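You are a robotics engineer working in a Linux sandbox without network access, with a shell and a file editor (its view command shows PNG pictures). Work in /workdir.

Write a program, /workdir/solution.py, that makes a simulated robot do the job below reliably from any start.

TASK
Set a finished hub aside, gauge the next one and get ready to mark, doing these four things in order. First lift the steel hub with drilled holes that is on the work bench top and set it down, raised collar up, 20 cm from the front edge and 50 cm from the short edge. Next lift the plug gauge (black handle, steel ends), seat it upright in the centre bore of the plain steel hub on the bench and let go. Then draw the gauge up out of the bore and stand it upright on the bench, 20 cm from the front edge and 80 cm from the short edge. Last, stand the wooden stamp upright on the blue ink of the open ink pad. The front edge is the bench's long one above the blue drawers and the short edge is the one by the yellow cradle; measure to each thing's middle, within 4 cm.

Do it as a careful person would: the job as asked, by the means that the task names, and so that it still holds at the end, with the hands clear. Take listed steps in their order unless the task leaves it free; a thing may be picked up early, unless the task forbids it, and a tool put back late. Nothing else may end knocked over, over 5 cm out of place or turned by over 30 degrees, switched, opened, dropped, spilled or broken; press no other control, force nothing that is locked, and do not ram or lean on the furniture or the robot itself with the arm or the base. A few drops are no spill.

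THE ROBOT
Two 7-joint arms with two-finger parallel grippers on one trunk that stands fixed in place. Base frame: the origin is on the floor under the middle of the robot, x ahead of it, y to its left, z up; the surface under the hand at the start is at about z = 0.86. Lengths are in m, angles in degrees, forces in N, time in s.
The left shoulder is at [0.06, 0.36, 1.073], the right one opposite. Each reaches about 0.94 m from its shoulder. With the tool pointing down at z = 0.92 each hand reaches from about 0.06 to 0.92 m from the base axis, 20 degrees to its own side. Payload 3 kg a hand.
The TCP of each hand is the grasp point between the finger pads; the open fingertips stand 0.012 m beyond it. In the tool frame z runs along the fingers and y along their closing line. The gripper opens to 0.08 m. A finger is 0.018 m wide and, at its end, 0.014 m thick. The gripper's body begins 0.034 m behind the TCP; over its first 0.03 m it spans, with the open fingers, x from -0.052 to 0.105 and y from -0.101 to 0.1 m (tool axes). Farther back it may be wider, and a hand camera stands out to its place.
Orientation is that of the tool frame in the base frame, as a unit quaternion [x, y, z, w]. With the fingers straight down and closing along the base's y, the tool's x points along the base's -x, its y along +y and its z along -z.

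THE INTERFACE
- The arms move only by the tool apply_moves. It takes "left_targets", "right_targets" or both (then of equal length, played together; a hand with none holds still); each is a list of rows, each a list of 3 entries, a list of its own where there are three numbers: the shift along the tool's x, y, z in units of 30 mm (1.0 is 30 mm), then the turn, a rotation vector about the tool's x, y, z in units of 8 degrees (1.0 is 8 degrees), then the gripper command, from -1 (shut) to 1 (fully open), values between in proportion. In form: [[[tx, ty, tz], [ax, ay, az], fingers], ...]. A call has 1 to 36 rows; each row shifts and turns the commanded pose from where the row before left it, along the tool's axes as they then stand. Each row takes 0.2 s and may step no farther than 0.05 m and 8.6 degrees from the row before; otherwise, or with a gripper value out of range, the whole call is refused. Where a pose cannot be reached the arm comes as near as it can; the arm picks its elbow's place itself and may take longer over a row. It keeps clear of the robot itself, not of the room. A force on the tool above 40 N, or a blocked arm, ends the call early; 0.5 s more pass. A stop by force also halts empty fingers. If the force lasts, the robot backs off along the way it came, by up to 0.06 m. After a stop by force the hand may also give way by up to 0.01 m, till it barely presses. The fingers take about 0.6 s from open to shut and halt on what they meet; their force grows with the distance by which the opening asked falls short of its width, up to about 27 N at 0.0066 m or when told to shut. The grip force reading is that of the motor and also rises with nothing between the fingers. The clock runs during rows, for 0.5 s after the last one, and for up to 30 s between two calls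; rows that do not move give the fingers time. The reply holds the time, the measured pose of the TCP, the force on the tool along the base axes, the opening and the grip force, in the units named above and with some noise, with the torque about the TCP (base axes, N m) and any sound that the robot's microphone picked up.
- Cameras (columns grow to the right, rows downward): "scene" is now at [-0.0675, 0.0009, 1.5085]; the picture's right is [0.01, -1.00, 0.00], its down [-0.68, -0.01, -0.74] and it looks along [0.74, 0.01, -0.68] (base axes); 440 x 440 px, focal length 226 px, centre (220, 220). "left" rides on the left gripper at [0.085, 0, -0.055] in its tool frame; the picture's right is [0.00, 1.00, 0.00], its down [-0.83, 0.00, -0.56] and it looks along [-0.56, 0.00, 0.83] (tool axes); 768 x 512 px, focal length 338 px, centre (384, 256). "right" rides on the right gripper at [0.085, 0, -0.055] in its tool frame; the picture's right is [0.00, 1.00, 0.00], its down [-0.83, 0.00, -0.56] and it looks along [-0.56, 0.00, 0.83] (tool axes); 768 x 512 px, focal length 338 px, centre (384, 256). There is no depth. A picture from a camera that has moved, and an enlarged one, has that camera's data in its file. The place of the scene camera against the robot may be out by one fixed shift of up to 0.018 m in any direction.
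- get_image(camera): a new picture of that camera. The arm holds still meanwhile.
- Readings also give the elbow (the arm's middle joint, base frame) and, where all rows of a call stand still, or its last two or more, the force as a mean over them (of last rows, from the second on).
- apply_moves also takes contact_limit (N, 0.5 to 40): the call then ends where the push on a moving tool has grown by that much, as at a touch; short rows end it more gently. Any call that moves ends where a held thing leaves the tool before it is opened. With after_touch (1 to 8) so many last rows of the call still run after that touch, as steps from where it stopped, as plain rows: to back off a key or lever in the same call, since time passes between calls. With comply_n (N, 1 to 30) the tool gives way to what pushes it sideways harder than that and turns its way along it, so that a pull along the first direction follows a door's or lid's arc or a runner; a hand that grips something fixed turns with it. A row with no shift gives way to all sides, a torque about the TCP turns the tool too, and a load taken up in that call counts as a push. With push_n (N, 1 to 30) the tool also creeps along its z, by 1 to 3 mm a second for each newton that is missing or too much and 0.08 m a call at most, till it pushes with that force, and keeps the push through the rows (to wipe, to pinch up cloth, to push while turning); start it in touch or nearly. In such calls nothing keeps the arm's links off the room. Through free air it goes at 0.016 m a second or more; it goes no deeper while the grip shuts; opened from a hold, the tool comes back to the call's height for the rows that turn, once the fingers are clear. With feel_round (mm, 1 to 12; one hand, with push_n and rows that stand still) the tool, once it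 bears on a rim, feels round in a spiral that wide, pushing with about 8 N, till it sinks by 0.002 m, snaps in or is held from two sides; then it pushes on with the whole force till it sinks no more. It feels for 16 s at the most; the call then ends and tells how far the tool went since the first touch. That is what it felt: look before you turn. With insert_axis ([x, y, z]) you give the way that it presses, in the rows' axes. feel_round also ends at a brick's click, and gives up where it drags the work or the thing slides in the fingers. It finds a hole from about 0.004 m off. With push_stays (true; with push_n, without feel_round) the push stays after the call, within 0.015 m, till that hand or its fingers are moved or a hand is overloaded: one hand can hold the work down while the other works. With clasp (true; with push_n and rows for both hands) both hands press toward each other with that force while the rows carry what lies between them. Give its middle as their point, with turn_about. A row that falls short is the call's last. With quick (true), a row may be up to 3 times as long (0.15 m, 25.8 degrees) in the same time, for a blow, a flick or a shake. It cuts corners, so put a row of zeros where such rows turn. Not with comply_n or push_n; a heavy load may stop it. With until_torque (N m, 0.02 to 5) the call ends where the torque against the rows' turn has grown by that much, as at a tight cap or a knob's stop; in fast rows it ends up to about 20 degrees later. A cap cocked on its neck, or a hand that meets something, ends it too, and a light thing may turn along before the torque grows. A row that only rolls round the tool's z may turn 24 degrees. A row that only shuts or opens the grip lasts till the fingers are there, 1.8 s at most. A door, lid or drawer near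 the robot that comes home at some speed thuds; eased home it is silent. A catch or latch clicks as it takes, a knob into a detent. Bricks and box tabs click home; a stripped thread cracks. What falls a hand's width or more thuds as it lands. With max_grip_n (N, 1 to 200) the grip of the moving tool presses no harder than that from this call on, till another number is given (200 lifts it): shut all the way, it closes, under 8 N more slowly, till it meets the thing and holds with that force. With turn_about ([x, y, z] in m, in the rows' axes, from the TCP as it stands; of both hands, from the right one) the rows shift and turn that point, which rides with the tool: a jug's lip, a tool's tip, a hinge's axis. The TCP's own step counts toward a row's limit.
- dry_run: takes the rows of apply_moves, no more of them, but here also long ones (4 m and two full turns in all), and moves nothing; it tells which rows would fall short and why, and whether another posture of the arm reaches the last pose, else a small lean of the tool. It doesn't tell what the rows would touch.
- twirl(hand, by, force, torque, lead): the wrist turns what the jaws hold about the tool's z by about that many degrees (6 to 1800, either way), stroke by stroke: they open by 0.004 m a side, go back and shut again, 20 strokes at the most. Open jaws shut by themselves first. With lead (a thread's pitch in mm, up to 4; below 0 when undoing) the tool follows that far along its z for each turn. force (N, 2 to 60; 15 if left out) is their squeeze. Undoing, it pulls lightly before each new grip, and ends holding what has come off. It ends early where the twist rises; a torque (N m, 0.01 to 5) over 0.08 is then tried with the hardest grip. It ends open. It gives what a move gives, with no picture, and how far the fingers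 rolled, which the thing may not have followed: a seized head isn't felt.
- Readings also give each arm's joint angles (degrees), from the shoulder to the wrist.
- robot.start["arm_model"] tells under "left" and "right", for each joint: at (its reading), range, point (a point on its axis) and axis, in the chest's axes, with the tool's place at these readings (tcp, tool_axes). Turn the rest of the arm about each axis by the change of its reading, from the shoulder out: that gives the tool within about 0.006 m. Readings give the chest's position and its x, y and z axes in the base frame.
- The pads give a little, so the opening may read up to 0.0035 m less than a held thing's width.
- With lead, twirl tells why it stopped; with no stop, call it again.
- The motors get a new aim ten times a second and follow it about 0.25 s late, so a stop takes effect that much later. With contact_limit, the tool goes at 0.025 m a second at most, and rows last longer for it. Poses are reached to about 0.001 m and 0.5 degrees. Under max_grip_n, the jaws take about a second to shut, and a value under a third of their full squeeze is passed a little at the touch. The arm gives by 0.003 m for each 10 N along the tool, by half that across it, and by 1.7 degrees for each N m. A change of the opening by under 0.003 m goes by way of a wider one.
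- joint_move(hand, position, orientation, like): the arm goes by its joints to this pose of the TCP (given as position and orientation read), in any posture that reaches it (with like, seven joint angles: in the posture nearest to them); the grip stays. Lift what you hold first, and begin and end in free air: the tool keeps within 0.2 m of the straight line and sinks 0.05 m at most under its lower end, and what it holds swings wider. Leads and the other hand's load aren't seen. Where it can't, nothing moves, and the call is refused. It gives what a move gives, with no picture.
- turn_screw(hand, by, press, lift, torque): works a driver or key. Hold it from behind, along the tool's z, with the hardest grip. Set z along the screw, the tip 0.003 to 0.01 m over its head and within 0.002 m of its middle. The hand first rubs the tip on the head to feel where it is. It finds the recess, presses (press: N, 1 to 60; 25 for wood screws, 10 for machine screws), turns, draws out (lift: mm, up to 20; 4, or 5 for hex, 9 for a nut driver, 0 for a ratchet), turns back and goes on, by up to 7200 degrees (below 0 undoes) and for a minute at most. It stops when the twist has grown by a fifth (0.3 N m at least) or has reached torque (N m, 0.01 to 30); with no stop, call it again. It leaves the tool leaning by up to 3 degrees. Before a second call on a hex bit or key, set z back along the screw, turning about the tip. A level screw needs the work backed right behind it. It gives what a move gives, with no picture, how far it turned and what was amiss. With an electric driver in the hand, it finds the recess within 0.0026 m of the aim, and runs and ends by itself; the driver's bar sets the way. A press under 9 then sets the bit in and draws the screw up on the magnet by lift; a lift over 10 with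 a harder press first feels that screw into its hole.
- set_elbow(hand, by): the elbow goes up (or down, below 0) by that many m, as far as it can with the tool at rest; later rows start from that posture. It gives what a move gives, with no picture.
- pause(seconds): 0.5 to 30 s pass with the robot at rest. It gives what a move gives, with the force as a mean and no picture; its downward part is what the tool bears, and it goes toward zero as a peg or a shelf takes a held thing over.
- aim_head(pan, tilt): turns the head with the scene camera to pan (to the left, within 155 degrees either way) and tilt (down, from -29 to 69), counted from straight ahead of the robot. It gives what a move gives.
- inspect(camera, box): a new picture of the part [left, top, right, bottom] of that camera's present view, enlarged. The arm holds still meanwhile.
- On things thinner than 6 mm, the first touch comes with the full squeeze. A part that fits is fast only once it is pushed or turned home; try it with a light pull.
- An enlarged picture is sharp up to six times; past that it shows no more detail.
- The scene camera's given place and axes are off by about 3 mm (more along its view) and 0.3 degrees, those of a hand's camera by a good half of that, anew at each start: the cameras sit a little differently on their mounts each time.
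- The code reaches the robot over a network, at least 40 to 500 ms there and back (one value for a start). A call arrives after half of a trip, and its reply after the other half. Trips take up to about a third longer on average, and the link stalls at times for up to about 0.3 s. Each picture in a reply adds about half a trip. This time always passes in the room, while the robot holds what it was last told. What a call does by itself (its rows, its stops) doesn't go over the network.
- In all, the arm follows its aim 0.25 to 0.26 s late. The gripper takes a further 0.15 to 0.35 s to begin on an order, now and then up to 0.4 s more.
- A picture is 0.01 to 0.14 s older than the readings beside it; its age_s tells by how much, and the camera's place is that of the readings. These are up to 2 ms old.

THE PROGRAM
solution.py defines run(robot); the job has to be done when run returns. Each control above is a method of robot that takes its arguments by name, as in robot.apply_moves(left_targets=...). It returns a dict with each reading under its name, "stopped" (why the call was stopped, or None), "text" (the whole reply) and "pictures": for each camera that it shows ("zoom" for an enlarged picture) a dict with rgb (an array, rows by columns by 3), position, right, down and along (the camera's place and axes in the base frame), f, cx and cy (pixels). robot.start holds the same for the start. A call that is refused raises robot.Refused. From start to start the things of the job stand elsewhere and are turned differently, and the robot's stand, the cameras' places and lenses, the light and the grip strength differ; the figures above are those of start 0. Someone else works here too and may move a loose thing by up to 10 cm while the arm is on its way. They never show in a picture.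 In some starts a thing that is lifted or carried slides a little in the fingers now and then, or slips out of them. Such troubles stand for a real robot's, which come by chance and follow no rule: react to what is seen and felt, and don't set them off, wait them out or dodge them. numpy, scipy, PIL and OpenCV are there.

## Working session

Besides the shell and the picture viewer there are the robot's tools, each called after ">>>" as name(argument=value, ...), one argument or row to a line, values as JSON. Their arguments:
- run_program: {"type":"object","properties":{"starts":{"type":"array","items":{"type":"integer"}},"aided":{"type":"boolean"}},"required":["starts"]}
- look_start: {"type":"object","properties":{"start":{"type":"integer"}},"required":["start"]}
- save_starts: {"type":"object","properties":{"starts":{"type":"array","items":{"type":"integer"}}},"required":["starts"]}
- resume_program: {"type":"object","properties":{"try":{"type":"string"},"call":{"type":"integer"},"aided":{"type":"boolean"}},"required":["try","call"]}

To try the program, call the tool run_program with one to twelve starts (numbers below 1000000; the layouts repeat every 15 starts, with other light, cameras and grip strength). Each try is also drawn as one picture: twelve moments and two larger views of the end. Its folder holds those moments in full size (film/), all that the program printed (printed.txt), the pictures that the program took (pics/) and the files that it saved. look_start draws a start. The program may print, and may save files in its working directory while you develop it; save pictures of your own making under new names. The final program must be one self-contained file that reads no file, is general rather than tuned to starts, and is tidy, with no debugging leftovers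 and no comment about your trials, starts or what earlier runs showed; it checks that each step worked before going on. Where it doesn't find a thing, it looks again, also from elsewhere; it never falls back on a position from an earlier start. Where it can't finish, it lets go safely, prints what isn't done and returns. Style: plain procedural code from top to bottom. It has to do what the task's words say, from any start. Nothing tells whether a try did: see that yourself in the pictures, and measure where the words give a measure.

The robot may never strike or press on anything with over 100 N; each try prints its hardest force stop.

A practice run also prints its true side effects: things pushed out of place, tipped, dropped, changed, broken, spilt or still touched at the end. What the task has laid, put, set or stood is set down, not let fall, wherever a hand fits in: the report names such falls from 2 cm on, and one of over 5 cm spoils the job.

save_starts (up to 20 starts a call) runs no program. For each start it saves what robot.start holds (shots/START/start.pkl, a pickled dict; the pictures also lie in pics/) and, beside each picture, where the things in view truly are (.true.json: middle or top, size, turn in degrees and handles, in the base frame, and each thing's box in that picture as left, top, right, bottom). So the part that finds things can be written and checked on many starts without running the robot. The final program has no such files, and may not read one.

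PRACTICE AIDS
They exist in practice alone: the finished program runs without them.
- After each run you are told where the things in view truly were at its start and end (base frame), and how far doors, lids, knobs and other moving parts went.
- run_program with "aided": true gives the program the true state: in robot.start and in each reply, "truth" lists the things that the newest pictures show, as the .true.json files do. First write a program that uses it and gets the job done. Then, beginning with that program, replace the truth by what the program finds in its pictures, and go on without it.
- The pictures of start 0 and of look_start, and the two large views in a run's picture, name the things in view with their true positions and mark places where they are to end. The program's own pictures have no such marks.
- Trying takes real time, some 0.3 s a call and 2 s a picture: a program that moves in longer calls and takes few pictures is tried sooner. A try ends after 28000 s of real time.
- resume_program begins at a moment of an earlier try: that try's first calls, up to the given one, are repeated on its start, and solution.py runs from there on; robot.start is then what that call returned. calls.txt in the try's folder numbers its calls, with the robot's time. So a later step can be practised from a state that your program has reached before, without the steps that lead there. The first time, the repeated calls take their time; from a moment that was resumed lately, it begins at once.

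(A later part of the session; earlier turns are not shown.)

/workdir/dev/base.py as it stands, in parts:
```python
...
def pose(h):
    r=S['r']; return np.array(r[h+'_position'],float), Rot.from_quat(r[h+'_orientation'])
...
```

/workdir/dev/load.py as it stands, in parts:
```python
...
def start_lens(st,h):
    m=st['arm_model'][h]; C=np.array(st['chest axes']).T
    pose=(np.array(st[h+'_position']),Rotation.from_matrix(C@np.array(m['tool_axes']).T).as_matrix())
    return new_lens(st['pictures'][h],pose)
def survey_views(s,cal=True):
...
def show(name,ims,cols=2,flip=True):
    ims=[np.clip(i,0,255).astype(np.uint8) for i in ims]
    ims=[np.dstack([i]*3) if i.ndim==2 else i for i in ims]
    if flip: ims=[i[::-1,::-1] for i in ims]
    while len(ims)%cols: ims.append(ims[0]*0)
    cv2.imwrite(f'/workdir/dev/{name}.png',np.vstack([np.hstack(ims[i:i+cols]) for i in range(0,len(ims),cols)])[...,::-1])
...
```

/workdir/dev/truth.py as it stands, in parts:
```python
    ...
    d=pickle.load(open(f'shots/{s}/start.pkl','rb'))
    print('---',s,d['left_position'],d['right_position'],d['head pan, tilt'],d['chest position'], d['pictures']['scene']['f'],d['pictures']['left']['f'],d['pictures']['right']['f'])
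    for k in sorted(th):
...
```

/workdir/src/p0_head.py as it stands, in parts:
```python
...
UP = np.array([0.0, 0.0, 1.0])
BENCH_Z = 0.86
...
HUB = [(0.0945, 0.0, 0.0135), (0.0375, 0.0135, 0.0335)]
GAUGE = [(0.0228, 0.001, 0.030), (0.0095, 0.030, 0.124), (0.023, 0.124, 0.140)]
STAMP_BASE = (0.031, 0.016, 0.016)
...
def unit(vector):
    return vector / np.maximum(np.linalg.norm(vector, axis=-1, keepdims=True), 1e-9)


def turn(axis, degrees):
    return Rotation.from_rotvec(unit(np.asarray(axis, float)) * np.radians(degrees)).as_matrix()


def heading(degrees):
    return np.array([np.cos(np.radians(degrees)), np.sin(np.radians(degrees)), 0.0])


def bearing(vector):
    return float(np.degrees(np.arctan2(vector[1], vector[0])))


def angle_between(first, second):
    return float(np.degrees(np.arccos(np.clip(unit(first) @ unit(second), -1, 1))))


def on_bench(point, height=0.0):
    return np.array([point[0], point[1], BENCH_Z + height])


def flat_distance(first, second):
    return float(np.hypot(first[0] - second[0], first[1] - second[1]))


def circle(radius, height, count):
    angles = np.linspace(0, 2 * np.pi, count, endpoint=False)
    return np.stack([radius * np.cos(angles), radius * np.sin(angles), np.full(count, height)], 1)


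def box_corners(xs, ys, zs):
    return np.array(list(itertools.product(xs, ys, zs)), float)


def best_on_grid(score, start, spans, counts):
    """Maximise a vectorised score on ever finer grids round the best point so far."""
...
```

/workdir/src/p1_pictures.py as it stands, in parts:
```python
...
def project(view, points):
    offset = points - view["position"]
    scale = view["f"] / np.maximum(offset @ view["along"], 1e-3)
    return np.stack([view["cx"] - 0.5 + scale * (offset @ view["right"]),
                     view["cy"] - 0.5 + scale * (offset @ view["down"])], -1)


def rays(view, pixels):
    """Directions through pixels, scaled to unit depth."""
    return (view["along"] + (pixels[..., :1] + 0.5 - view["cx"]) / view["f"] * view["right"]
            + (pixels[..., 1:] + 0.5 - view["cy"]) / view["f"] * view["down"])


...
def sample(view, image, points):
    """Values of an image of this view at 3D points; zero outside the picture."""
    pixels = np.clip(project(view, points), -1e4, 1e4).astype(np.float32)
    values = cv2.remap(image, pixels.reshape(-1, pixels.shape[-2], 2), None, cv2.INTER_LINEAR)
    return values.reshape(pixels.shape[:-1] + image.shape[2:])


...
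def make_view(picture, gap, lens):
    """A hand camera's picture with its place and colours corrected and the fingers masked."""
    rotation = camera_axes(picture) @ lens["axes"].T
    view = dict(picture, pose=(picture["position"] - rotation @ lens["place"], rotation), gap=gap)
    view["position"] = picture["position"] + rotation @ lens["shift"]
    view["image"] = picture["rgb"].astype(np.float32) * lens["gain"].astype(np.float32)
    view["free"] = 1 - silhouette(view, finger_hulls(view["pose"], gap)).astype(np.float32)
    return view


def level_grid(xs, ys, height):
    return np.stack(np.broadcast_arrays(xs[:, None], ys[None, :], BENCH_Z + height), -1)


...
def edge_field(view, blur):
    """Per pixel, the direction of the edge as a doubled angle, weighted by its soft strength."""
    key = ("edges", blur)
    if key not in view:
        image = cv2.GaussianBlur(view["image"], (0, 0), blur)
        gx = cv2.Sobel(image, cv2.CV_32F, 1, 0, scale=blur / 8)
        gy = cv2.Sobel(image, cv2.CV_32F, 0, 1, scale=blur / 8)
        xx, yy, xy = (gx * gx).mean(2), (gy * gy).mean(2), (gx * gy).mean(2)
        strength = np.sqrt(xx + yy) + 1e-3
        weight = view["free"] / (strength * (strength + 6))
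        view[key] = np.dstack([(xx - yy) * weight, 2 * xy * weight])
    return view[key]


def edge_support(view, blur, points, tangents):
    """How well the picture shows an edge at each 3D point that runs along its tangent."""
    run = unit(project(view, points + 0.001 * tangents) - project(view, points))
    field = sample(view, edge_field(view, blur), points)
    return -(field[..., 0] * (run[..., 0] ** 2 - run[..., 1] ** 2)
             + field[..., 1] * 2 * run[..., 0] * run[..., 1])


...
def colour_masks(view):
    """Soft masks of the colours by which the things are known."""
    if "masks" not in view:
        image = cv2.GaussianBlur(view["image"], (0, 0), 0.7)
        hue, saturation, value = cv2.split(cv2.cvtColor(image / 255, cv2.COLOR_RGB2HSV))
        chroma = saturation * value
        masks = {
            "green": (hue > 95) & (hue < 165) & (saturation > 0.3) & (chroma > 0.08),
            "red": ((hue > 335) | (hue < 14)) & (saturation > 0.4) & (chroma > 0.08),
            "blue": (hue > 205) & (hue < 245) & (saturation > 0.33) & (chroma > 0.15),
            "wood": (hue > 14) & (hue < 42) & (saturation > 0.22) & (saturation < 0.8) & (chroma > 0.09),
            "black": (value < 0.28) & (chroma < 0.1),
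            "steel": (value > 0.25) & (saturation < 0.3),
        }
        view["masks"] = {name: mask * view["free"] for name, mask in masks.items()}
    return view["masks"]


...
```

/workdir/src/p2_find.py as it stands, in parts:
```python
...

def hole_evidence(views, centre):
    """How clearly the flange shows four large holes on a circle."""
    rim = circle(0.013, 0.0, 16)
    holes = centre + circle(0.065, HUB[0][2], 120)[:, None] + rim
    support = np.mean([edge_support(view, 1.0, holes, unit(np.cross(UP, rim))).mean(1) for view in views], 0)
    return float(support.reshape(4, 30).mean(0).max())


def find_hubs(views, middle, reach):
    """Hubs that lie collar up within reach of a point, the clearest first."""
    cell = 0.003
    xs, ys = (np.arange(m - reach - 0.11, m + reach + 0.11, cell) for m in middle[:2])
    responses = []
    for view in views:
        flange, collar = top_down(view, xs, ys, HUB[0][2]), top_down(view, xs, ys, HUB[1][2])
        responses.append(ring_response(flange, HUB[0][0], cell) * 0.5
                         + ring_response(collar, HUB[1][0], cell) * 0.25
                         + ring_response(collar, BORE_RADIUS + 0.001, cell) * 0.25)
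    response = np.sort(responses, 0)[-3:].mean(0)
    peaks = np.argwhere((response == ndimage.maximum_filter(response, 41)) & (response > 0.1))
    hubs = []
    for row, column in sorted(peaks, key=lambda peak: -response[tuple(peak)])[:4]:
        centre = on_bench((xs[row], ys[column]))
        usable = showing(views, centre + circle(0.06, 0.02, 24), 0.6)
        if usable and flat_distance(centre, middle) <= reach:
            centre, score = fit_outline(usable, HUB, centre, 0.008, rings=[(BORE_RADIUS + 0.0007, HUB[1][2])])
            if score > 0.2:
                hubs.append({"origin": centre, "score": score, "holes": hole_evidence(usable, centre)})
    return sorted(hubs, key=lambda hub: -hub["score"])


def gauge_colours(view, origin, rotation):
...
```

View /workdir/dev/v1.png

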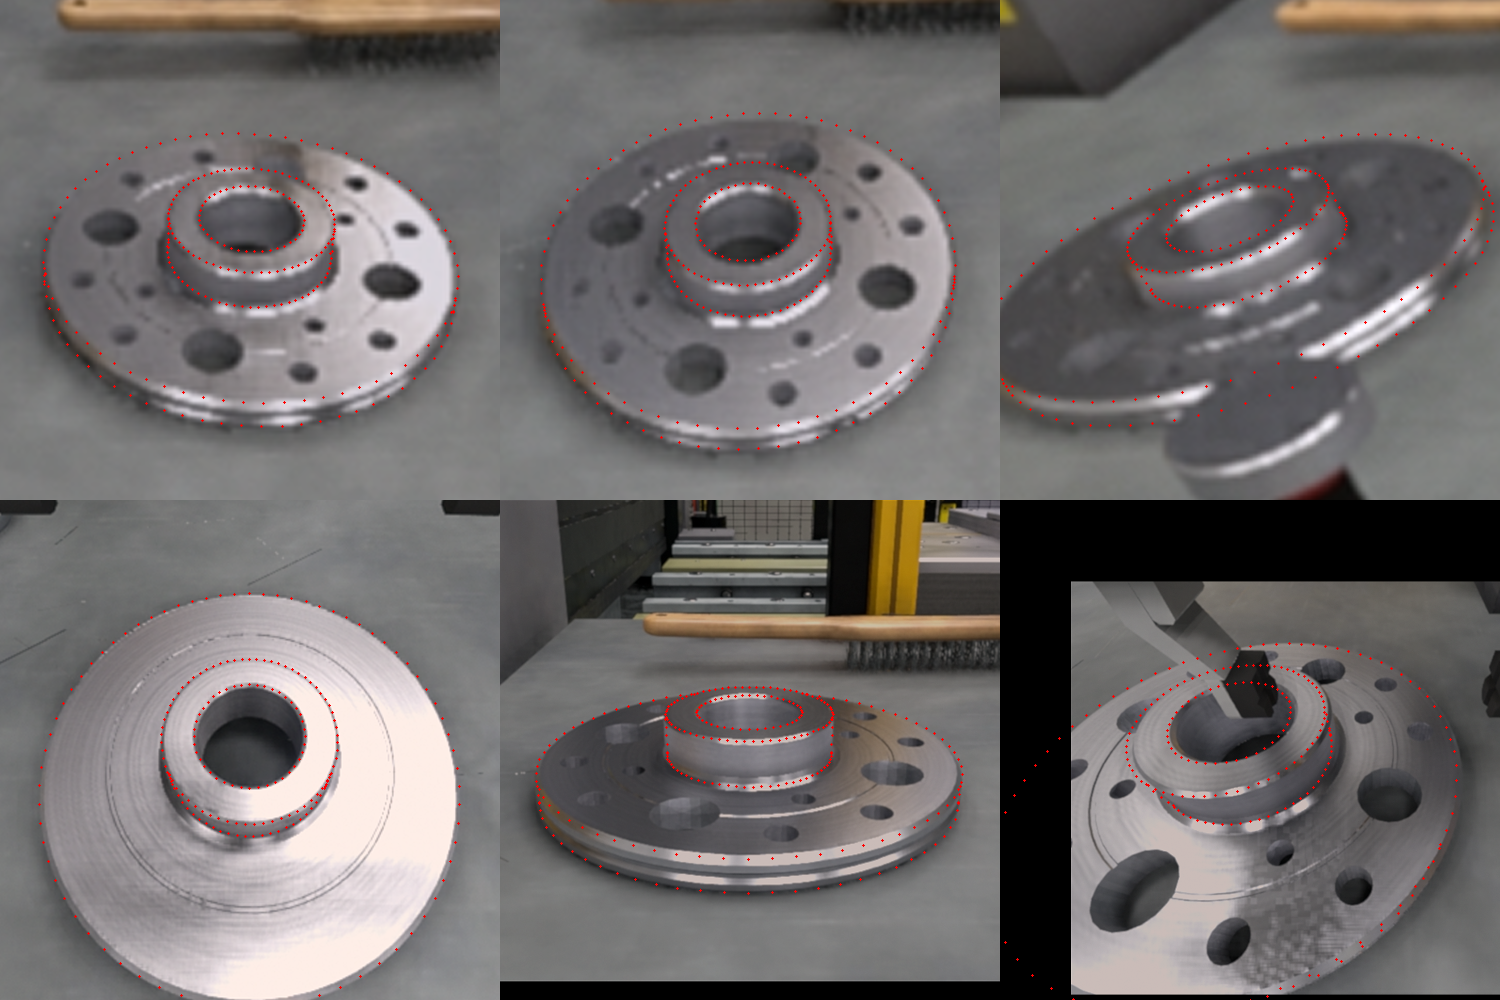

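```bash
cd /workdir; cat > dev/t3.py <<'E'
exec(open('/workdir/dev/load.py').read())
ims=[]
for s in (2,5):
    V,T,L=survey_views(s); t=T['drilled steel hub']; c=on_bench(t['centre'])
    v=V[0][3]
    g=np.arange(-.1,.1,.0004)
    P=level_grid(g,g,0.014)-on_bench((0,0)); P=c+P@turn(UP,t['yaw']).T
    im=np.mean([sample(v,v['image'],P) for v in V[0][1:]],0).astype(np.float32)
    for a in range(4): cv2.circle(im,tuple(np.round(250+heading(90*a)[:2]*65/.4).astype(int)),int(13/.4),(255,0,0),1)
    for a in range(8): cv2.circle(im,tuple(np.round(250+heading(22.5+45*a)[:2]*80/.4).astype(int)),int(6/.4),(255,0,0),1)
    for a in range(4): cv2.circle(im,tuple(np.round(250+heading(45+90*a)[:2]*50/.4).astype(int)),int(4.5/.4),(255,0,0),1)
    ims.append(im)
v=V[0][3]; I=cv2.GaussianBlur(v['image'],(0,0),1)
ch=128+8*((I[...,0]+I[...,2])/2-I[...,1])
ims.append(np.dstack([ch[:500,100:600]]*3))
show('v1',ims,3)
E
python dev/t3.py
```

```text
(no output)
```

View /workdir/dev/v1.png

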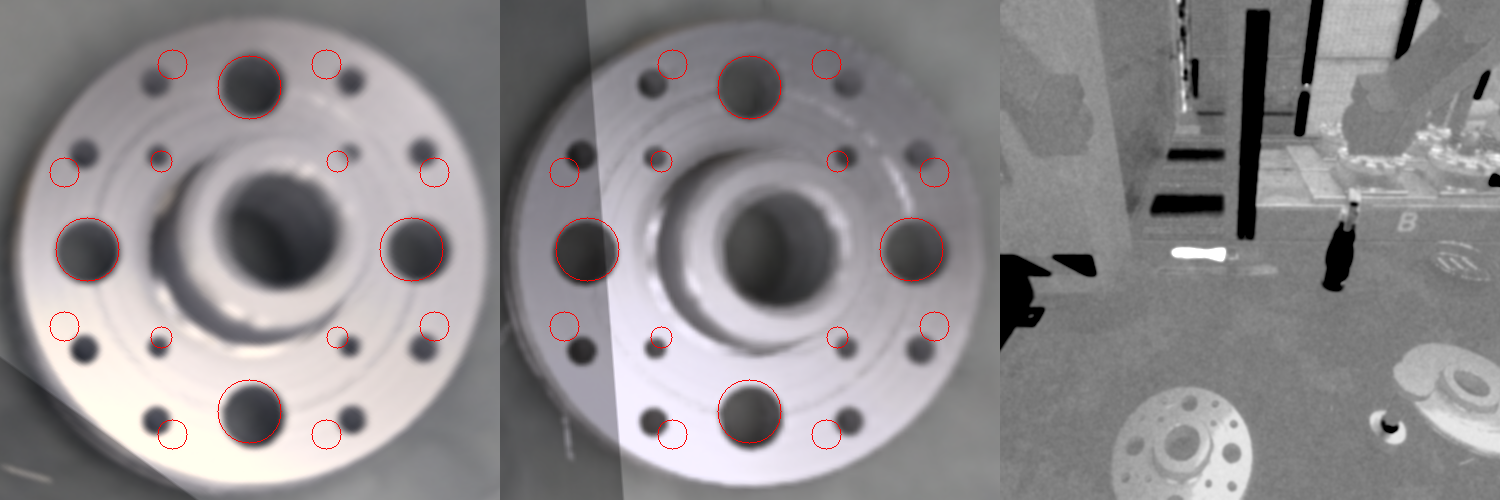

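```bash
cd /workdir; python - <<'E'
s=open('src/p1_pictures.py').read()
old=s[s.index('        image = cv2.GaussianBlur(view["image"], (0, 0), blur)\n        gx'):s.index('        strength = np.sqrt')]
new='''        brightness_and_tint = np.array([[1 / 3, 1 / 3, 1 / 3], [2, -4, 2]], np.float32)
        image = cv2.GaussianBlur(view["image"] @ brightness_and_tint.T, (0, 0), blur)
        gx = cv2.Sobel(image, cv2.CV_32F, 1, 0, scale=blur / 8)
        gy = cv2.Sobel(image, cv2.CV_32F, 0, 1, scale=blur / 8)
        xx, yy, xy = (gx * gx).sum(2), (gy * gy).sum(2), (gx * gy).sum(2)
'''
s=s.replace(old,new)
open('src/p1_pictures.py','w').write(s)
s=open('src/p0_head.py').read()
s=s.replace('GAUGE = [','HUB_HOLES = [(0.013, 0.066, 0), (0.006, 0.078, 30), (0.006, 0.078, 60), (0.0045, 0.054, 45)]\nGAUGE = [')
open('src/p0_head.py','w').write(s)
s=open('src/p2_find.py').read()
old=s[s.index('def hole_evidence'):s.index('def find_hubs')]
new='''def fit_holes(views, centre):
    """Fit the drilled hub's pattern of holes near a centre; gives the centre and how clear it is."""
    rims = [(circle(radius, 0.0, int(radius * 900)), distance * heading(angle + quarter))
            for radius, distance, angle in HUB_HOLES for quarter in range(0, 360, 90)]
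    points = np.vstack([rim + place for rim, place in rims])
    tangents = unit(np.cross(UP, np.vstack([rim for rim, _ in rims])))
    scale = min(np.linalg.norm(view["position"] - centre) / view["f"] for view in views)
    blur = float(np.clip(np.round(0.001 / scale), 1, 2))

    def score(grid):
        turns = Rotation.from_euler("z", grid[:, 2:], degrees=True).as_matrix().transpose(0, 2, 1)
        places = np.column_stack([grid[:, :2], np.full(len(grid), BENCH_Z + 0.014)])[:, None]
        return np.mean([edge_support(view, blur, places + points @ turns, tangents @ turns).mean(1)
                        for view in views], 0)

    grid = box_corners(*(np.arange(-0.008, 0.009, 0.004) + c for c in centre[:2]), np.arange(0, 90, 3))
    best, value = best_on_grid(score, grid[np.argmax(score(grid))], (0.004, 0.004, 3), (5, 5, 5, 5))
    return on_bench(best), value


'''
s=s.replace(old,new)
old=s[s.index('            if score > 0.2:'):s.index('    return sorted(hubs')]
new='''            if score > 0.2:
                nearest = sorted(usable, key=lambda view: np.linalg.norm(view["position"] - centre))[:3]
                by_holes, holes = fit_holes(nearest, centre)
                hubs.append({"origin": by_holes if holes > 0.2 else centre, "score": score, "holes": holes})
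'''
s=s.replace(old,new)
open('src/p2_find.py','w').write(s)
E
python dev/t1.py | cut -c1-230; python dev/t2.py
```

```text
0 bench [2. 0.] 0.0 | P [ 0.  -0.7] 0.43 0.05 | D [0.7 0.5] 0.36 0.45 | P [ 333.7 -389.3] 0.23 0.09 | P [ 328.3 -192.3] 0.20 0.10 | G [ 3.  -0.2] 1 1.46 0.46 | S [ 1.3 -0.9] 1 2 0.97 | I [ 2.7 -1.4] -0 0.54 [1.  4.9 2.2 4.2 0.3]
1 bench [0. 0.] 0.0 | P [-3.9  3.3] 0.47 0.05 | D [-0.7  0.6] 0.42 0.74 | P [ 329.  -290.9] 0.28 0.10 | P [311.1 -98.7] 0.22 0.08 | G [-1.6  1.4] 1 1.43 0.43 | S [-1.6  1.3] 1 4 0.98 | I [0.8 2.4] -0 0.56 [0.9 4.5 1.3 4.  0.3]
2 bench [ 0. -4.] 0.0 | P [-1.6 -0.7] 0.48 0.05 | D [ 0.8 -1.6] 0.48 0.79 | P [ 280.7 -330.7] 0.25 0.09 | P [ 280.3 -139.1] 0.22 0.11 | G [-2.9  0.2] 1 1.37 0.40 | S [-1.1  1. ] 1 1 0.99 | I [ 0.1 -1.1] 0 0.74 [0.9 4.4 2.1 3.9 0.1
3 bench [ 0. -2.] 0.0 | P [1.4 1.6] 0.37 0.06 | D [-2.3  0.1] 0.34 0.53 | P [ 288.6 -456.7] 0.27 0.10 | P [ 280.  -261.3] 0.23 0.10 | G [-1.4  0.2] 1 1.45 0.45 | S [0.  0.3] 1 -3 0.99 | I [2.8 1.4] 0 0.65 [0.9 4.5 2.  2.3 0.4]
4 bench [0. 0.] 0.0 | P [-1.9  1.3] 0.52 0.05 | D [-0.  1.] 0.46 0.77 | P [ 285.7 -274.6] 0.23 0.10 | G [0.2 0.3] 1 1.50 0.50 | S [0.5 0.1] 1 -3 0.98 | I [1.7 0.6] 0 0.69 [0.9 4.5 1.4 2.8 0.4]
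5 bench [ 0. -2.] 0.0 | D [ 0.2 -1.7] 0.48 0.71 | P [-2.  -2.3] 0.43 0.04 | P [ 320.3 -352.7] 0.28 0.11 | P [ 314.9 -158.9] 0.21 0.10 | G [-1.  -0.7] 1 1.38 0.42 | S [-1.3 -1.6] 1 -3 0.95 | I [-2.9 -3.6] 0 0.75 [0.9 4.4 1.8 3.3 0.
6 bench [ 0. -2.] 0.0 | P [-4.4 -1.3] 0.43 0.06 | D [-1.7 -0.4] 0.41 0.65 | P [ 267.9 -236.9] 0.28 0.11 | P [254.3 -45.6] 0.22 0.09 | G [-1.6  0. ] 1 1.45 0.45 | S [0.1 1.1] 1 -3 0.98 | I [ 2.1 -1.5] -0 0.67 [1.  4.9 2.1 2.  0.3]
7 bench [ 2. -2.] 0.0 | P [ 0.3 -0.7] 0.45 0.07 | D [ 1.8 -2.7] 0.40 0.50 | P [ 281.  -455.7] 0.25 0.10 | P [ 279.8 -263.7] 0.22 0.11 | G [ 0.5 -1.3] 1 1.36 0.41 | S [3.8 0.9] 1 -1 0.98 | I [5.1 1.1] -0 0.51 [0.9 4.4 1.2 4.  0.3]
8 bench [0. 0.] 0.0 | P [0.1 2.3] 0.55 0.06 | D [0.4 0. ] 0.47 0.63 | P [ 305.9 -197.9] 0.26 0.09 | P [295.6  -2.6] 0.22 0.11 | G [-0.2  0.8] 1 1.38 0.38 | S [0.8 0.4] 1 -3 0.91 | I [ 3.5 -2.2] 0 0.65 [1.  4.7 1.1 5.  0.5]
9 bench [2. 0.] 0.0 | D [ 0.3 -0. ] 0.42 0.67 | P [-0.9  0.9] 0.39 0.07 | P [ 207.3 -268.7] 0.25 0.10 | G [-0.5 -0.4] 1 1.36 0.37 | S [2. 1.] 1 1 0.95 | I [ 3.  -0.8] 1 0.61 [1.  4.5 2.1 2.7 0.4]
10 bench [ 0. -2.] 0.0 | P [-4.1  0.3] 0.43 0.07 | D [-0.2 -0.4] 0.42 0.71 | P [ 233.1 -222.7] 0.28 0.10 | P [225.3 -30. ] 0.21 0.09 | G [ 1.4 -0.9] 1 1.44 0.46 | S [ 0.4 -1.2] 1 -1 0.93 | I [ 1.7 -2.7] 1 0.65 [0.9 4.7 1.6 2.9 0.5
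11 bench [ 2. -2.] 0.0 | P [1.  1.7] 0.48 0.06 | D [ 2.  -0.9] 0.45 0.49 | P [ 228.4 -627.7] 0.25 0.10 | P [ 217.3 -427.3] 0.21 0.11 | G [ 1.4 -1.5] 1 1.38 0.39 | S [0.1 0.2] 1 -6 0.96 | I [ 1.2 -2.6] 1 0.75 [0.9 4.4 2.2 3.3 0.1]
12 bench [ 0. -2.] 0.0 | D [-0.3 -1.5] 0.46 0.51 | P [-4.3 -1.7] 0.41 0.08 | P [ 248.7 -508.7] 0.24 0.10 | P [ 239.4 -315.3] 0.21 0.11 | G [-1.  -1.1] 1 1.48 0.48 | S [ 0.  -0.5] 1 -6 0.98 | I [-0.1 -0.1] -1 0.64 [0.9 4.4 1.  2.7 
13 bench [0. 0.] 0.0 | P [2.3 0.7] 0.46 0.06 | D [-0.5  1. ] 0.43 0.81 | P [ 206.4 -211. ] 0.25 0.11 | P [180.7 -47.6] 0.20 0.09 | G [-1.   1.4] 1 1.43 0.44 | S [2.  1.9] 1 2 0.98 | I [-1.4  2.5] -0 0.75 [0.8 4.4 2.4 4.1 0.1]
14 bench [0. 0.] 0.0 | P [-1.7  3. ] 0.51 0.05 | D [-2.3  0.9] 0.46 0.81 | P [ 370. -228.] 0.26 0.10 | P [348.6 -32.3] 0.22 0.09 | G [-1.8  0.6] 1 1.43 0.43 | S [-0.2  0.8] 1 -3 0.97 | I [-2.6  0. ] -0 0.72 [0.9 4.3 1.4 3.3 0.2]
runs/004_start0/a10.pkl [(array([-0.7, -0.9]), 0.5674387207917224, 0.06445934415666271)]
runs/004_start0/a7.pkl [(array([-0. ,  0.9]), 0.36156398825993313, 0.339311457067403)]
runs/008_start0/d0.pkl [(array([2. , 0.2]), 0.27959320472847443, 0.4621890458608105)]
```

```bash
cd /workdir; python - <<'E'
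s=open('src/p1_pictures.py').read()
s=s.replace('''            "steel": (value > 0.25) & (saturation < 0.3),
''','''            "steel": (saturation < 0.3) & ((image @ (0.5, -1, 0.5) > 4.5 * value) | (view["rgb"].max(2) > 250)),
''')
open('src/p1_pictures.py','w').write(s)
s=open('src/p2_find.py').read()
s=s.replace('''            if score > 0.2:
''','''            flange = centre + np.vstack([circle(radius, HUB[0][2], 36) for radius in (0.05, 0.088)])[None]
            steel = (sum(sample(view, colour_masks(view)["steel"], flange).sum() for view in usable)
                     / sum(sample(view, view["free"], flange).sum() for view in usable))
            if score > 0.18 and steel > 0.0:
''').replace('"holes": holes})','"holes": holes, "steel": steel})')
open('src/p2_find.py','w').write(s)
E
cat > src/p3_map.py <<'E'

# ---------------------------------------------------------------- obstacles

CELL = 0.01
MAP_LOW = np.array([0.0, -1.0, BENCH_Z])
MAP_SHAPE = (140, 220, 60)


def stereo_points(reference, others):
    """3D points of the textured parts of a view, by a sweep of depths against other views."""
    def blurred(image):
        return cv2.blur(image, (7, 7))

    def detail(view):
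        grey = cv2.GaussianBlur(view["image"].mean(2), (0, 0), 0.8)
        return grey - cv2.GaussianBlur(grey, (0, 0), 6)

    height, width = reference["free"].shape
    pixels = np.dstack(np.meshgrid(np.arange(width), np.arange(height))).astype(float)
    pattern = detail(reference)
    mean = blurred(pattern)
    variance = np.maximum(blurred(pattern * pattern) - mean * mean, 0)
    layers = [np.dstack([detail(view), view["free"]]) for view in others]
    corners = pixels[[0, 0, -1, -1], [0, -1, -1, 0]]
    inverse_depths = np.arange(0.2, 4.2, 0.025)
    best, choice = np.full((height, width), -1.0, np.float32), np.zeros((height, width), np.float32)
    for inverse in inverse_depths:
        plane = reference["position"] + rays(reference, corners) / inverse
        match = np.ones((height, width), np.float32)
        for view, layer in zip(others, layers):
            warp = cv2.getPerspectiveTransform(corners.astype(np.float32), project(view, plane).astype(np.float32))
            other, free = cv2.split(cv2.warpPerspective(layer, warp, (width, height),
                                                        flags=cv2.INTER_LINEAR | cv2.WARP_INVERSE_MAP))
            other_mean = blurred(other)
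            spread = variance + blurred(other * other) - other_mean * other_mean
            match = np.minimum(match, free * 2 * (blurred(pattern * other) - mean * other_mean) / (spread + 2))
        better = match > best
        best[better], choice[better] = match[better], inverse
    levels = np.where((best > 0.75) & (variance > 8) & (reference["free"] > 0), choice * 40, 0).astype(np.int16)
    cv2.filterSpeckles(levels, 0, 60, 1)
    good = levels > 0
    return reference["position"] + rays(reference, pixels[good]) / choice[good][:, None]


def height_map(points, things):
    """Heights of what stands on the bench, without the things that are given as (origin, radius)."""
    for origin, radius in things:
        points = points[np.linalg.norm(points[:, :2] - origin[:2], axis=1) > radius]
    cells = np.floor((points - MAP_LOW) / CELL).astype(int)
    cells = cells[np.all((cells >= (0, 0, 2)) & (cells < MAP_SHAPE), 1)]
    counts = np.zeros(MAP_SHAPE, np.float32)
    np.add.at(counts, tuple(cells.T), 1)
    solid = (counts >= 2) & (ndimage.uniform_filter(counts, 3) * 27 >= 30)
    return (solid * np.arange(1, MAP_SHAPE[2] + 1)).max(2) * CELL


def distance_field(heights):
    solid = np.arange(MAP_SHAPE[2]) * CELL < heights[:, :, None] - 1e-6
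    if not solid.any():
        return np.ones(MAP_SHAPE, np.float32)
    return (ndimage.distance_transform_edt(~solid) * CELL - CELL / 2).astype(np.float32)

E
cat > dev/t4.py <<'E'
exec(open('/workdir/dev/load.py').read())
ims=[]
for s in map(int,sys.argv[1:]):
    V,T,L=survey_views(s); t=time.time()
    print([(round(h['score'],2),round(h['steel'],2)) for h in find_hubs(V[0]+V[1],on_bench((.7,0)),.65)])
    t=time.time()
    P=np.vstack([stereo_points(v[2],[v[1],v[3]]) for v in V]); print(len(P),time.time()-t)
    H=height_map(P,[])
    im=cv2.applyColorMap(np.clip(H/0.3*255,0,255).astype(np.uint8),cv2.COLORMAP_JET)[...,::-1].copy(); im[H==0]=40
    im=cv2.resize(im,None,fx=3.5,fy=3.5,interpolation=cv2.INTER_NEAREST)
    for k,r in (('drilled steel hub',.095),('plain steel hub',.095),('bore plug gauge',.023),('rubber stamp',.03),('ink pad',.08)):
        if k in T:
            c=(np.array(T[k]['centre'])-MAP_LOW)/CELL*3.5; cv2.circle(im,(int(c[1]),int(c[0])),int(r*350),(255,255,255),1)
    ims.append(im)
show('v1',ims,2)
E
python dev/t4.py 0 2 10 11
```

```text
[(0.43, np.float32(1.0)), (0.36, np.float32(0.94)), (0.2, np.float32(0.02))]
188514 6.646327257156372
[(0.48, np.float32(0.99)), (0.48, np.float32(0.97)), (0.22, np.float32(0.08))]
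204556 6.587967395782471
[(0.43, np.float32(0.99)), (0.42, np.float32(0.92)), (0.21, np.float32(0.04))]
180015 6.5459065437316895
[(0.48, np.float32(0.98)), (0.45, np.float32(0.6)), (0.21, np.float32(0.06))]
183010 6.6275012493133545
```

View /workdir/dev/v1.png

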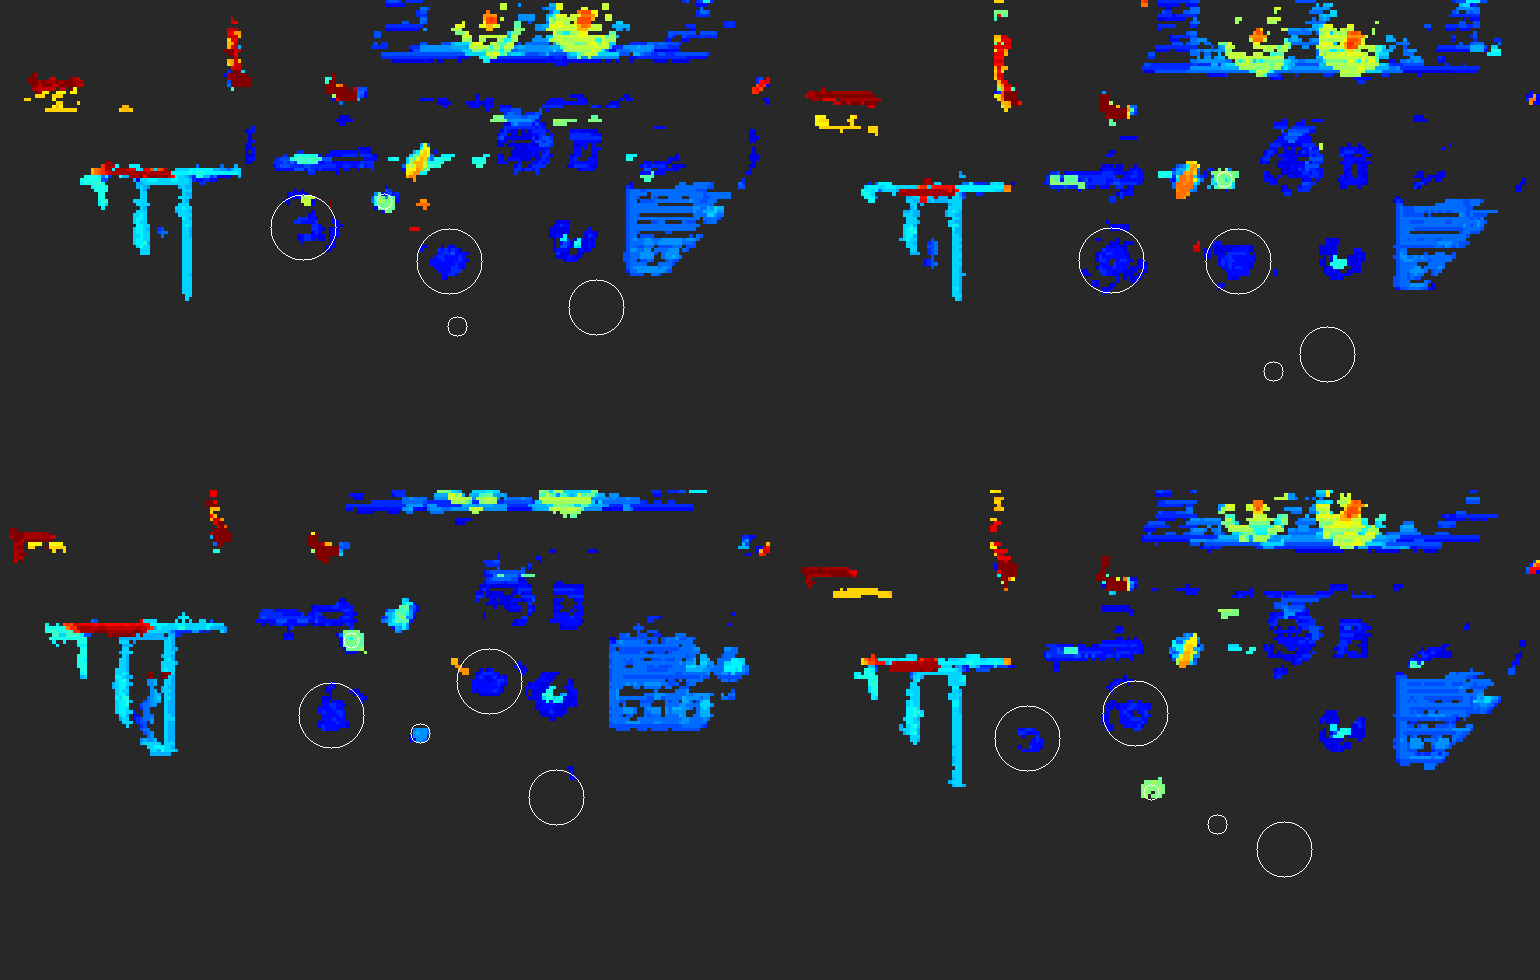

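```bash
cd /workdir; python - <<'E'
s=open('src/p2_find.py').read()
s=s.replace('if score > 0.18 and steel > 0.0:','if score > 0.18 and steel > 0.3:').replace(', "steel": steel})','})')
open('src/p2_find.py','w').write(s)
s=open('src/p3_map.py').read()
s=s.replace('''def height_map(''','''def confirmed(points, reference, witnesses):
    """The points whose colour most of the witness views that see them agree on."""
    points = points[(points[:, 2] > BENCH_Z + 0.015) & (points[:, 0] < MAP_LOW[0] + MAP_SHAPE[0] * CELL)]
    points = points[:len(points) // 100 * 100].reshape(-1, 100, 3)
    if len(points) == 0:
        return np.zeros((0, 3))
    colour = sample(reference, reference["image"], points)
    votes = 0
    for view in witnesses:
        alike = np.abs(sample(view, view["image"], points) - colour).max(-1) < 40
        votes = votes + np.where(alike, 1, -1) * (sample(view, view["free"], points) > 0.99)
    return points[votes >= 0]


def height_map(''')
open('src/p3_map.py','w').write(s)
s=open('dev/t4.py').read()
s=s.replace("    print([(round","    #print([(round").replace("stereo_points(v[2],[v[1],v[3]]) for v in V","confirmed(stereo_points(v[2],[v[1],v[3]]),v[2],[v[0]]+o) for v,o in zip(V,V[::-1])")
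s=s.replace("im=cv2.resize(im,None,fx=3.5,fy=3.5,interpolation=cv2.INTER_NEAREST)","im=cv2.resize(im,None,fx=2.3,fy=2.3,interpolation=cv2.INTER_NEAREST)").replace("CELL*3.5","CELL*2.3").replace("r*350","r*230").replace("ims,2)","ims,3)")
open('dev/t4.py','w').write(s)
E
python dev/t4.py 0 2 10 11 3 7 8 9 12
```

```text
78627 7.079103708267212
79490 6.906460523605347
71712 7.0986716747283936
66820 6.850327491760254
69521 7.0835888385772705
81233 6.982207536697388
76773 6.8145880699157715
69207 6.854777097702026
71182 6.808949708938599
```

View /workdir/dev/v1.png

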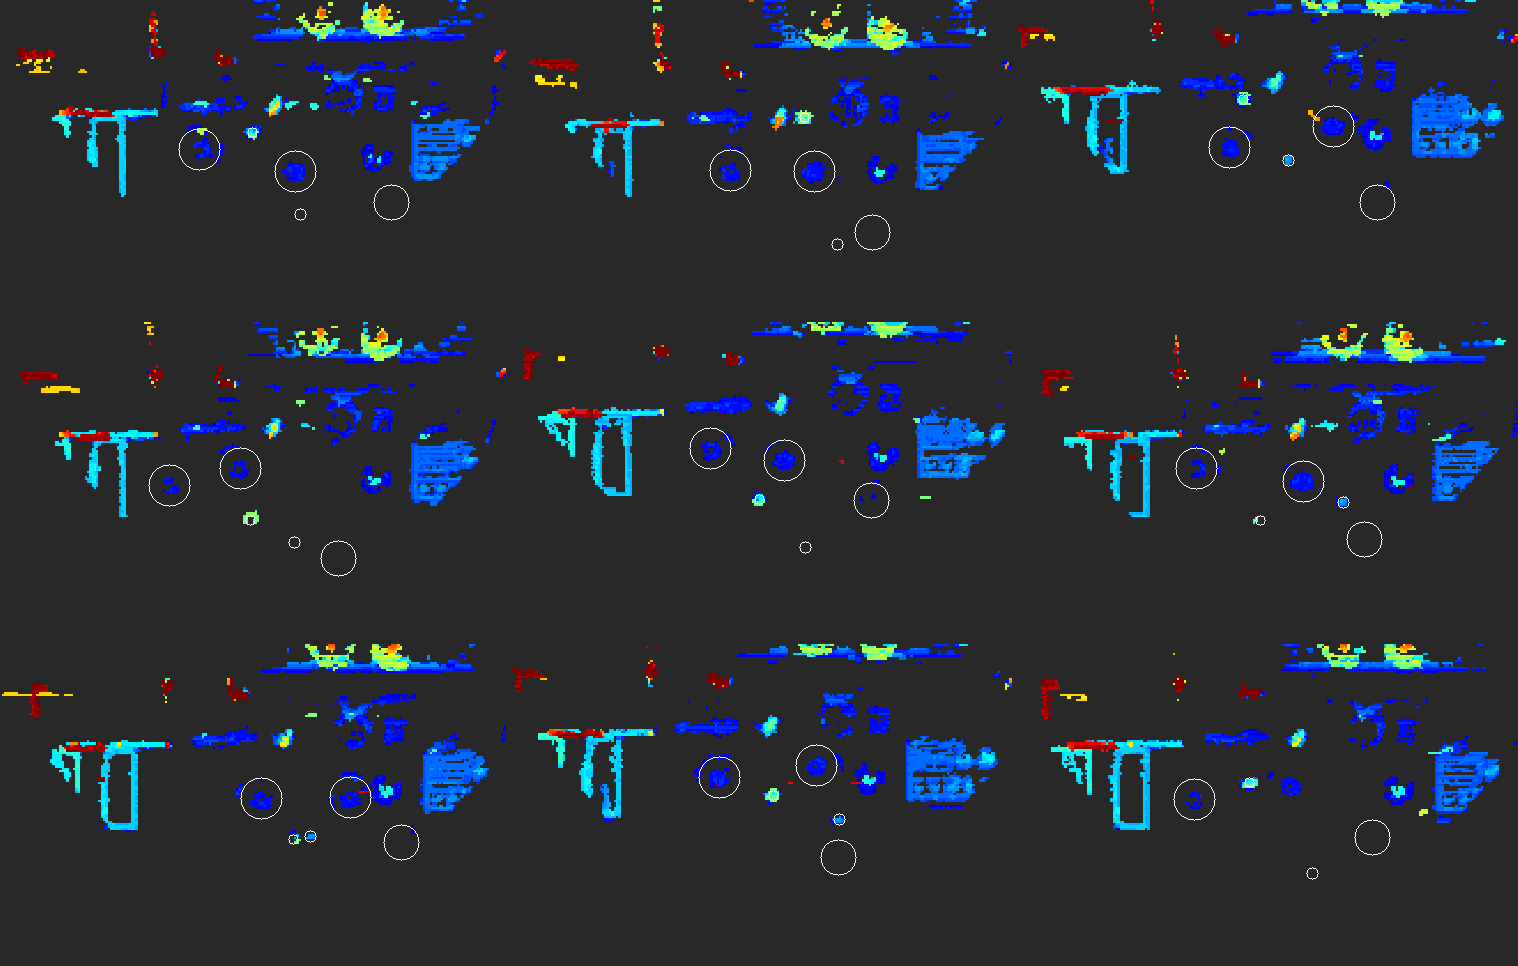

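```bash
cd /workdir; python - <<'E'
s=open('src/p3_map.py').read()
s=s.replace('''    return (solid * np.arange(1, MAP_SHAPE[2] + 1)).max(2) * CELL
''','''    labels, count = ndimage.label(ndimage.binary_dilation(solid, np.ones((3, 3, 7))))
    grounded = np.isin(np.arange(count + 1), labels[:, :, :3])
    large = np.bincount(labels[solid], minlength=count + 1) >= 60
    solid &= (grounded | large)[labels]
    return (solid * np.arange(1, MAP_SHAPE[2] + 1)).max(2) * CELL
''')
open('src/p3_map.py','w').write(s)
E
cat > src/p4_paths.py <<'E'

# ---------------------------------------------------------------- paths and their rating

TOOL_DOWN = np.diag([-1.0, 1.0, -1.0])
TRAVEL_Z = BENCH_Z + 0.29
MARGIN = 0.04

# Spheres (x, y, z, radius) in the tool frame that cover the hand, its camera and the wrist.
HAND_SPHERES = np.array([(0, y, -0.064, 0.034) for y in np.linspace(-0.072, 0.072, 5)]
                        + [(-0.026, 0, -0.06, 0.027), (0.05, 0, -0.07, 0.022), (0.085, 0, -0.058, 0.026),
                           (0, 0, -0.12, 0.05), (0, 0, -0.17, 0.055), (0, 0, -0.22, 0.06)])
FINGER_SPHERES = np.array([(0, side * y, z, radius) for side in (1, -1)
                           for y, z, radius in ((0.047, 0.001, 0.011), (0.058, -0.022, 0.013))])

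# Spheres in each thing's own frame.
SPHERES = {
    "hub": np.vstack([np.column_stack([circle(0.083, 0.007, 20), np.full(20, 0.013)]),
                      np.column_stack([circle(0.055, 0.004, 10), np.full(10, 0.018)]),
                      np.column_stack([circle(0.022, 0.016, 6), np.full(6, 0.02)])]),
    "gauge": np.array([(0, 0, 0.018, 0.025), (0, 0, 0.055, 0.014), (0, 0, 0.085, 0.014), (0, 0, 0.125, 0.025)]),
    "stamp": np.array([(0.015, 0, 0.014, 0.021), (-0.015, 0, 0.014, 0.021), (0, 0, 0.061, 0.018)]),
    "ink": np.column_stack([box_corners((-0.035, 0, 0.035), np.linspace(-0.09, 0.09, 7), (-0.02,)),
                            np.full(21, 0.022)]),
}


def tool_rotation(way, lean, spin=0.0):
    """Fingers down, leaning toward a direction, with the camera behind them unless spun."""
    return turn(UP, way) @ turn((0, 1, 0), -lean) @ turn(UP, spin) @ TOOL_DOWN


def shifted(pose, shift):
    return pose[0] + shift, pose[1]


def compose(pose, inner):
    return pose[0] + pose[1] @ inner[0], pose[1] @ inner[1]


def inverse(pose):
    return -pose[1].T @ pose[0], pose[1].T


def placed(spheres, pose):
    return np.column_stack([pose[0] + spheres[:, :3] @ pose[1].T, spheres[:, 3]])


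def eased(count):
    """Fractions of the way for that many rows, gentle at both ends."""
    run = np.arange(1, count + 1) / count
    return run - 0.7 * np.sin(2 * np.pi * run) / (2 * np.pi)


def pose_numbers(arm, pose):
    """Position, lean and spin, with the spin unwound the way that the last joint allows."""
    down = pose[1][:, 2]
    lean = unit(np.cross(-UP, down)) * np.radians(angle_between(-UP, down))
    level = Rotation.from_rotvec(-lean).as_matrix() @ pose[1] @ TOOL_DOWN
    middle = bearing(pose[0] - 0.2 * down - arm["points"][0]) + arm["middle_spin"]
    spin = middle + (bearing(level[:, 0]) - middle + 180) % 360 - 180
    return np.array([*pose[0], *lean, np.radians(spin)])


def line(arm, start, goal, step=0.028):
    """A path, as a list of poses, straight from one pose to another."""
    first, last = pose_numbers(arm, start), pose_numbers(arm, goal)
    change = last - first
    degrees = np.degrees(np.linalg.norm(change[3:6]) + abs(change[6]))
    count = int(np.ceil(max(np.linalg.norm(change[:3]) / step, degrees / 4.9, 1)))
    numbers = first + eased(count)[:, None] * change
    rotations = (Rotation.from_rotvec(numbers[:, 3:6]) * Rotation.from_rotvec(numbers[:, 6:] * UP)).as_matrix()
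    return list(zip(numbers[:, :3], rotations @ TOOL_DOWN))


def lines(arm, poses, step=0.028):
    return [pose for start, goal in zip(poses, poses[1:]) for pose in line(arm, start, goal, step)]


def swing(start, pivot, axis, angles, shifts=0.0):
    """A path that turns the tool rigidly about an axis through a pivot."""
    turns = Rotation.from_rotvec(np.outer(np.radians(angles), unit(axis))).as_matrix()
    return list(zip(pivot + turns @ (start[0] - pivot) + shifts, turns @ start[1]))


def travel_path(arm, start, goal):
    """Up, over and down, for an empty hand."""
    if flat_distance(start[0], goal[0]) < 0.03 and angle_between(start[1][:, 0], goal[1][:, 0]) < 12:
        return line(arm, start, goal)
    high = []
    for position, rotation in (start, goal):
        rise = max(TRAVEL_Z - position[2], 0.0)
        inward = unit((arm["points"][0] - position) * (1, 1, 0))
        stretch = max(flat_distance(position, arm["points"][0]) - 0.7, 0.0)
        high.append((position + rise * UP + min(stretch, 0.6 * rise) * inward, rotation))
    return lines(arm, [start, *high, goal])


def carry_path(start, middle, goal, spin, rise, detour):
    """A level carry that takes the load's middle to a goal and turns it about the vertical."""
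    way = goal - middle
    aside = detour * unit(np.cross(UP, way))
    run = eased(int(np.ceil(max((np.linalg.norm(way) + 1.5 * abs(detour)) / 0.018, abs(spin) / 3.5, 2))))
    shifts = np.outer(run, way * (1, 1, 0)) + np.outer(np.sin(np.pi * run), aside) + rise * UP
    lift = [shifted(start, share * rise * UP) for share in eased(int(np.ceil(abs(rise) / 0.012)))]
    path = lift + swing(start, middle, UP, run * spin, shifts)
    drop = way[2] - rise
    return path + [shifted(path[-1], share * drop * UP) for share in eased(int(np.ceil(abs(drop) / 0.012)))]


def read_arm(start, hand):
    """The arm's kinematic model in the base frame."""
    model = start["arm_model"][hand]
    chest, axes = np.array(start["chest position"]), np.array(start["chest axes"])
    limits = np.radians(model["range"])
    joint_axes = unit(np.array(model["axis"]) @ axes)
    tool = Rotation.from_matrix((np.array(model["tool_axes"]) @ axes).T).as_matrix()
    return {"at": np.radians(model["at"]), "limits": limits, "axes": joint_axes,
            "points": chest + np.array(model["point"]) @ axes, "tcp": chest + np.array(model["tcp"]) @ axes,
            "tool": tool, "middle_spin": -np.degrees(limits[6].mean()) * np.sign(joint_axes[6] @ tool[:, 2])}


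def arm_frames(arm, angles):
    """Joint axes, points on them and the tool's pose for many sets of joint angles."""
    rotation, shift = np.tile(np.eye(3), (len(angles), 1, 1)), np.zeros((len(angles), 3))
    axes, points = [], []
    for joint in range(7):
        axes.append(rotation @ arm["axes"][joint])
        points.append(rotation @ arm["points"][joint] + shift)
        step = Rotation.from_rotvec(axes[-1] * (angles[:, joint, None] - arm["at"][joint])).as_matrix()
        rotation, shift = step @ rotation, (step @ (shift - points[-1])[..., None])[..., 0] + points[-1]
    return np.stack(axes, 1), np.stack(points, 1), rotation @ arm["tcp"] + shift, rotation @ arm["tool"]


def track(arm, angles, position, rotation):
    """Joint angles that follow the tool to the next pose, the joints' points and the miss."""
    low, high = arm["limits"].T + np.radians([[2, 2, 2, 26, 2, 2, 2], [-2] * 7])
    for iteration in range(4):
        axes, points, tcp, tool = arm_frames(arm, angles)
        twist = Rotation.from_matrix(rotation @ tool.transpose(0, 2, 1), assume_valid=True).as_rotvec()
        error = np.hstack([position - tcp, 0.2 * twist])
        if iteration == 3:
            return angles, points, np.linalg.norm(error, axis=1)
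        jacobian = np.concatenate([np.cross(axes, tcp[:, None] - points), 0.2 * axes], 2)
        weights = np.clip(np.minimum(angles - low, high - angles) / 0.25, 0.1, 1)[..., None] * jacobian
        normal = jacobian.transpose(0, 2, 1) @ weights + 2e-5 * np.eye(6)
        change = (weights @ np.linalg.solve(normal, error[..., None]))[..., 0]
        angles = np.clip(angles + np.clip(change, -0.3, 0.3), low, high)


def thing_spheres(job, ignore):
    parts = [placed(SPHERES[name.split()[-1]], (thing["origin"], thing["rotation"]))
             for name, thing in job["things"].items() if name not in ignore]
    return np.vstack(parts + [np.zeros((0, 4))])


def clearance(job, centres, others):
    """Distance from points to the mapped obstacles and to a set of spheres."""
    cells = np.moveaxis((centres - MAP_LOW) / CELL - 0.5, -1, 0)
    distance = ndimage.map_coordinates(job["field"], cells, order=1, mode="nearest")
    if len(others):
        squares = ((centres ** 2).sum(-1)[..., None] - 2 * centres @ others[:, :3].T
                   + (others[:, :3] ** 2).sum(1))
        distance = np.minimum(distance, (np.sqrt(np.maximum(squares, 0)) - others[:, 3]).min(-1))
    return distance


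def rate(job, hand, paths, angles, ignore=(), loads=None):
    """A cost for each path from reach, joint limits and clearance, and the joints at its end.

    A cost of 100 or more means a collision, one of 1000 or more a pose out of reach.
    """
    arm = job["arms"][hand]
    idle = HANDS[1 - HANDS.index(hand)]
    others = np.vstack([thing_spheres(job, ignore), placed(HAND_SPHERES, job["aim"][idle])])
    spheres = np.tile(np.vstack([HAND_SPHERES, FINGER_SPHERES]), (len(paths), 1, 1))
    if loads is not None:
        spheres = np.concatenate([spheres, loads], 1)
    radii = np.hstack([np.full((len(paths), 3), 0.075), spheres[..., 3]])
    body = 3 + len(HAND_SPHERES)
    angles = np.broadcast_to(angles, (len(paths), 7))
    room, slack, miss = np.ones(radii.shape), np.full((len(paths), 7), np.pi), np.zeros(len(paths))
    for index in range(1, max(map(len, paths)) + 2, 2):
        position, rotation = (np.array(part) for part in zip(*[path[min(index, len(path) - 1)] for path in paths]))
        angles, points, error = track(arm, angles, position, rotation)
        forearm = points[:, 4:5] + np.array([0, 0.3, 0.6])[:, None] * (points[:, 3:4] - points[:, 4:5])
        centres = np.concatenate([forearm, position[:, None] + spheres[..., :3] @ rotation.transpose(0, 2, 1)], 1)
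        distance = clearance(job, centres, others)
        distance[:, :body] = np.minimum(distance[:, :body], centres[:, :body, 2] - BENCH_Z + 0.015)
        room, miss = np.minimum(room, distance - radii), np.maximum(miss, error)
        limits = arm["limits"].T + np.radians([[0, 0, 0, 20, 0, 0, 0], [0] * 7])
        slack = np.minimum(slack, np.minimum(angles - limits[0], limits[1] - angles))
    margin = np.where(np.arange(radii.shape[1]) < body, MARGIN, MARGIN / 2)
    costs = (8 * (np.maximum(1 - room / margin, 0) ** 2).sum(1) + 100 * (room.min(1) < -0.006)
             + 4 * (np.maximum(1 - slack / np.radians(28), 0) ** 2).sum(1) + 1000 * (miss > 0.004))
    return costs, angles

E
python - <<'E'
import scipy,inspect
from scipy.spatial.transform import Rotation
print(scipy.__version__, Rotation.from_matrix.__doc__[:600])
E
```

```text
1.16.1 Rotation.from_matrix(cls, matrix)

Initialize from rotation matrix.

Rotations in 3 dimensions can be represented with 3 x 3 orthogonal
matrices [1]_. If the input is not orthogonal, an approximation is
created by orthogonalizing the input matrix using the method described
in [2]_, and then converting the orthogonal rotation matrices to
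quaternions using the algorithm described in [3]_. Matrices must be
right-handed.

Parameters
----------
matrix : array_like, shape (N, 3, 3) or (3, 3)
    A single matrix or a stack of matrices, where ``matrix[i]`` is
    the i-th matrix.

Returns
-------
rota
```

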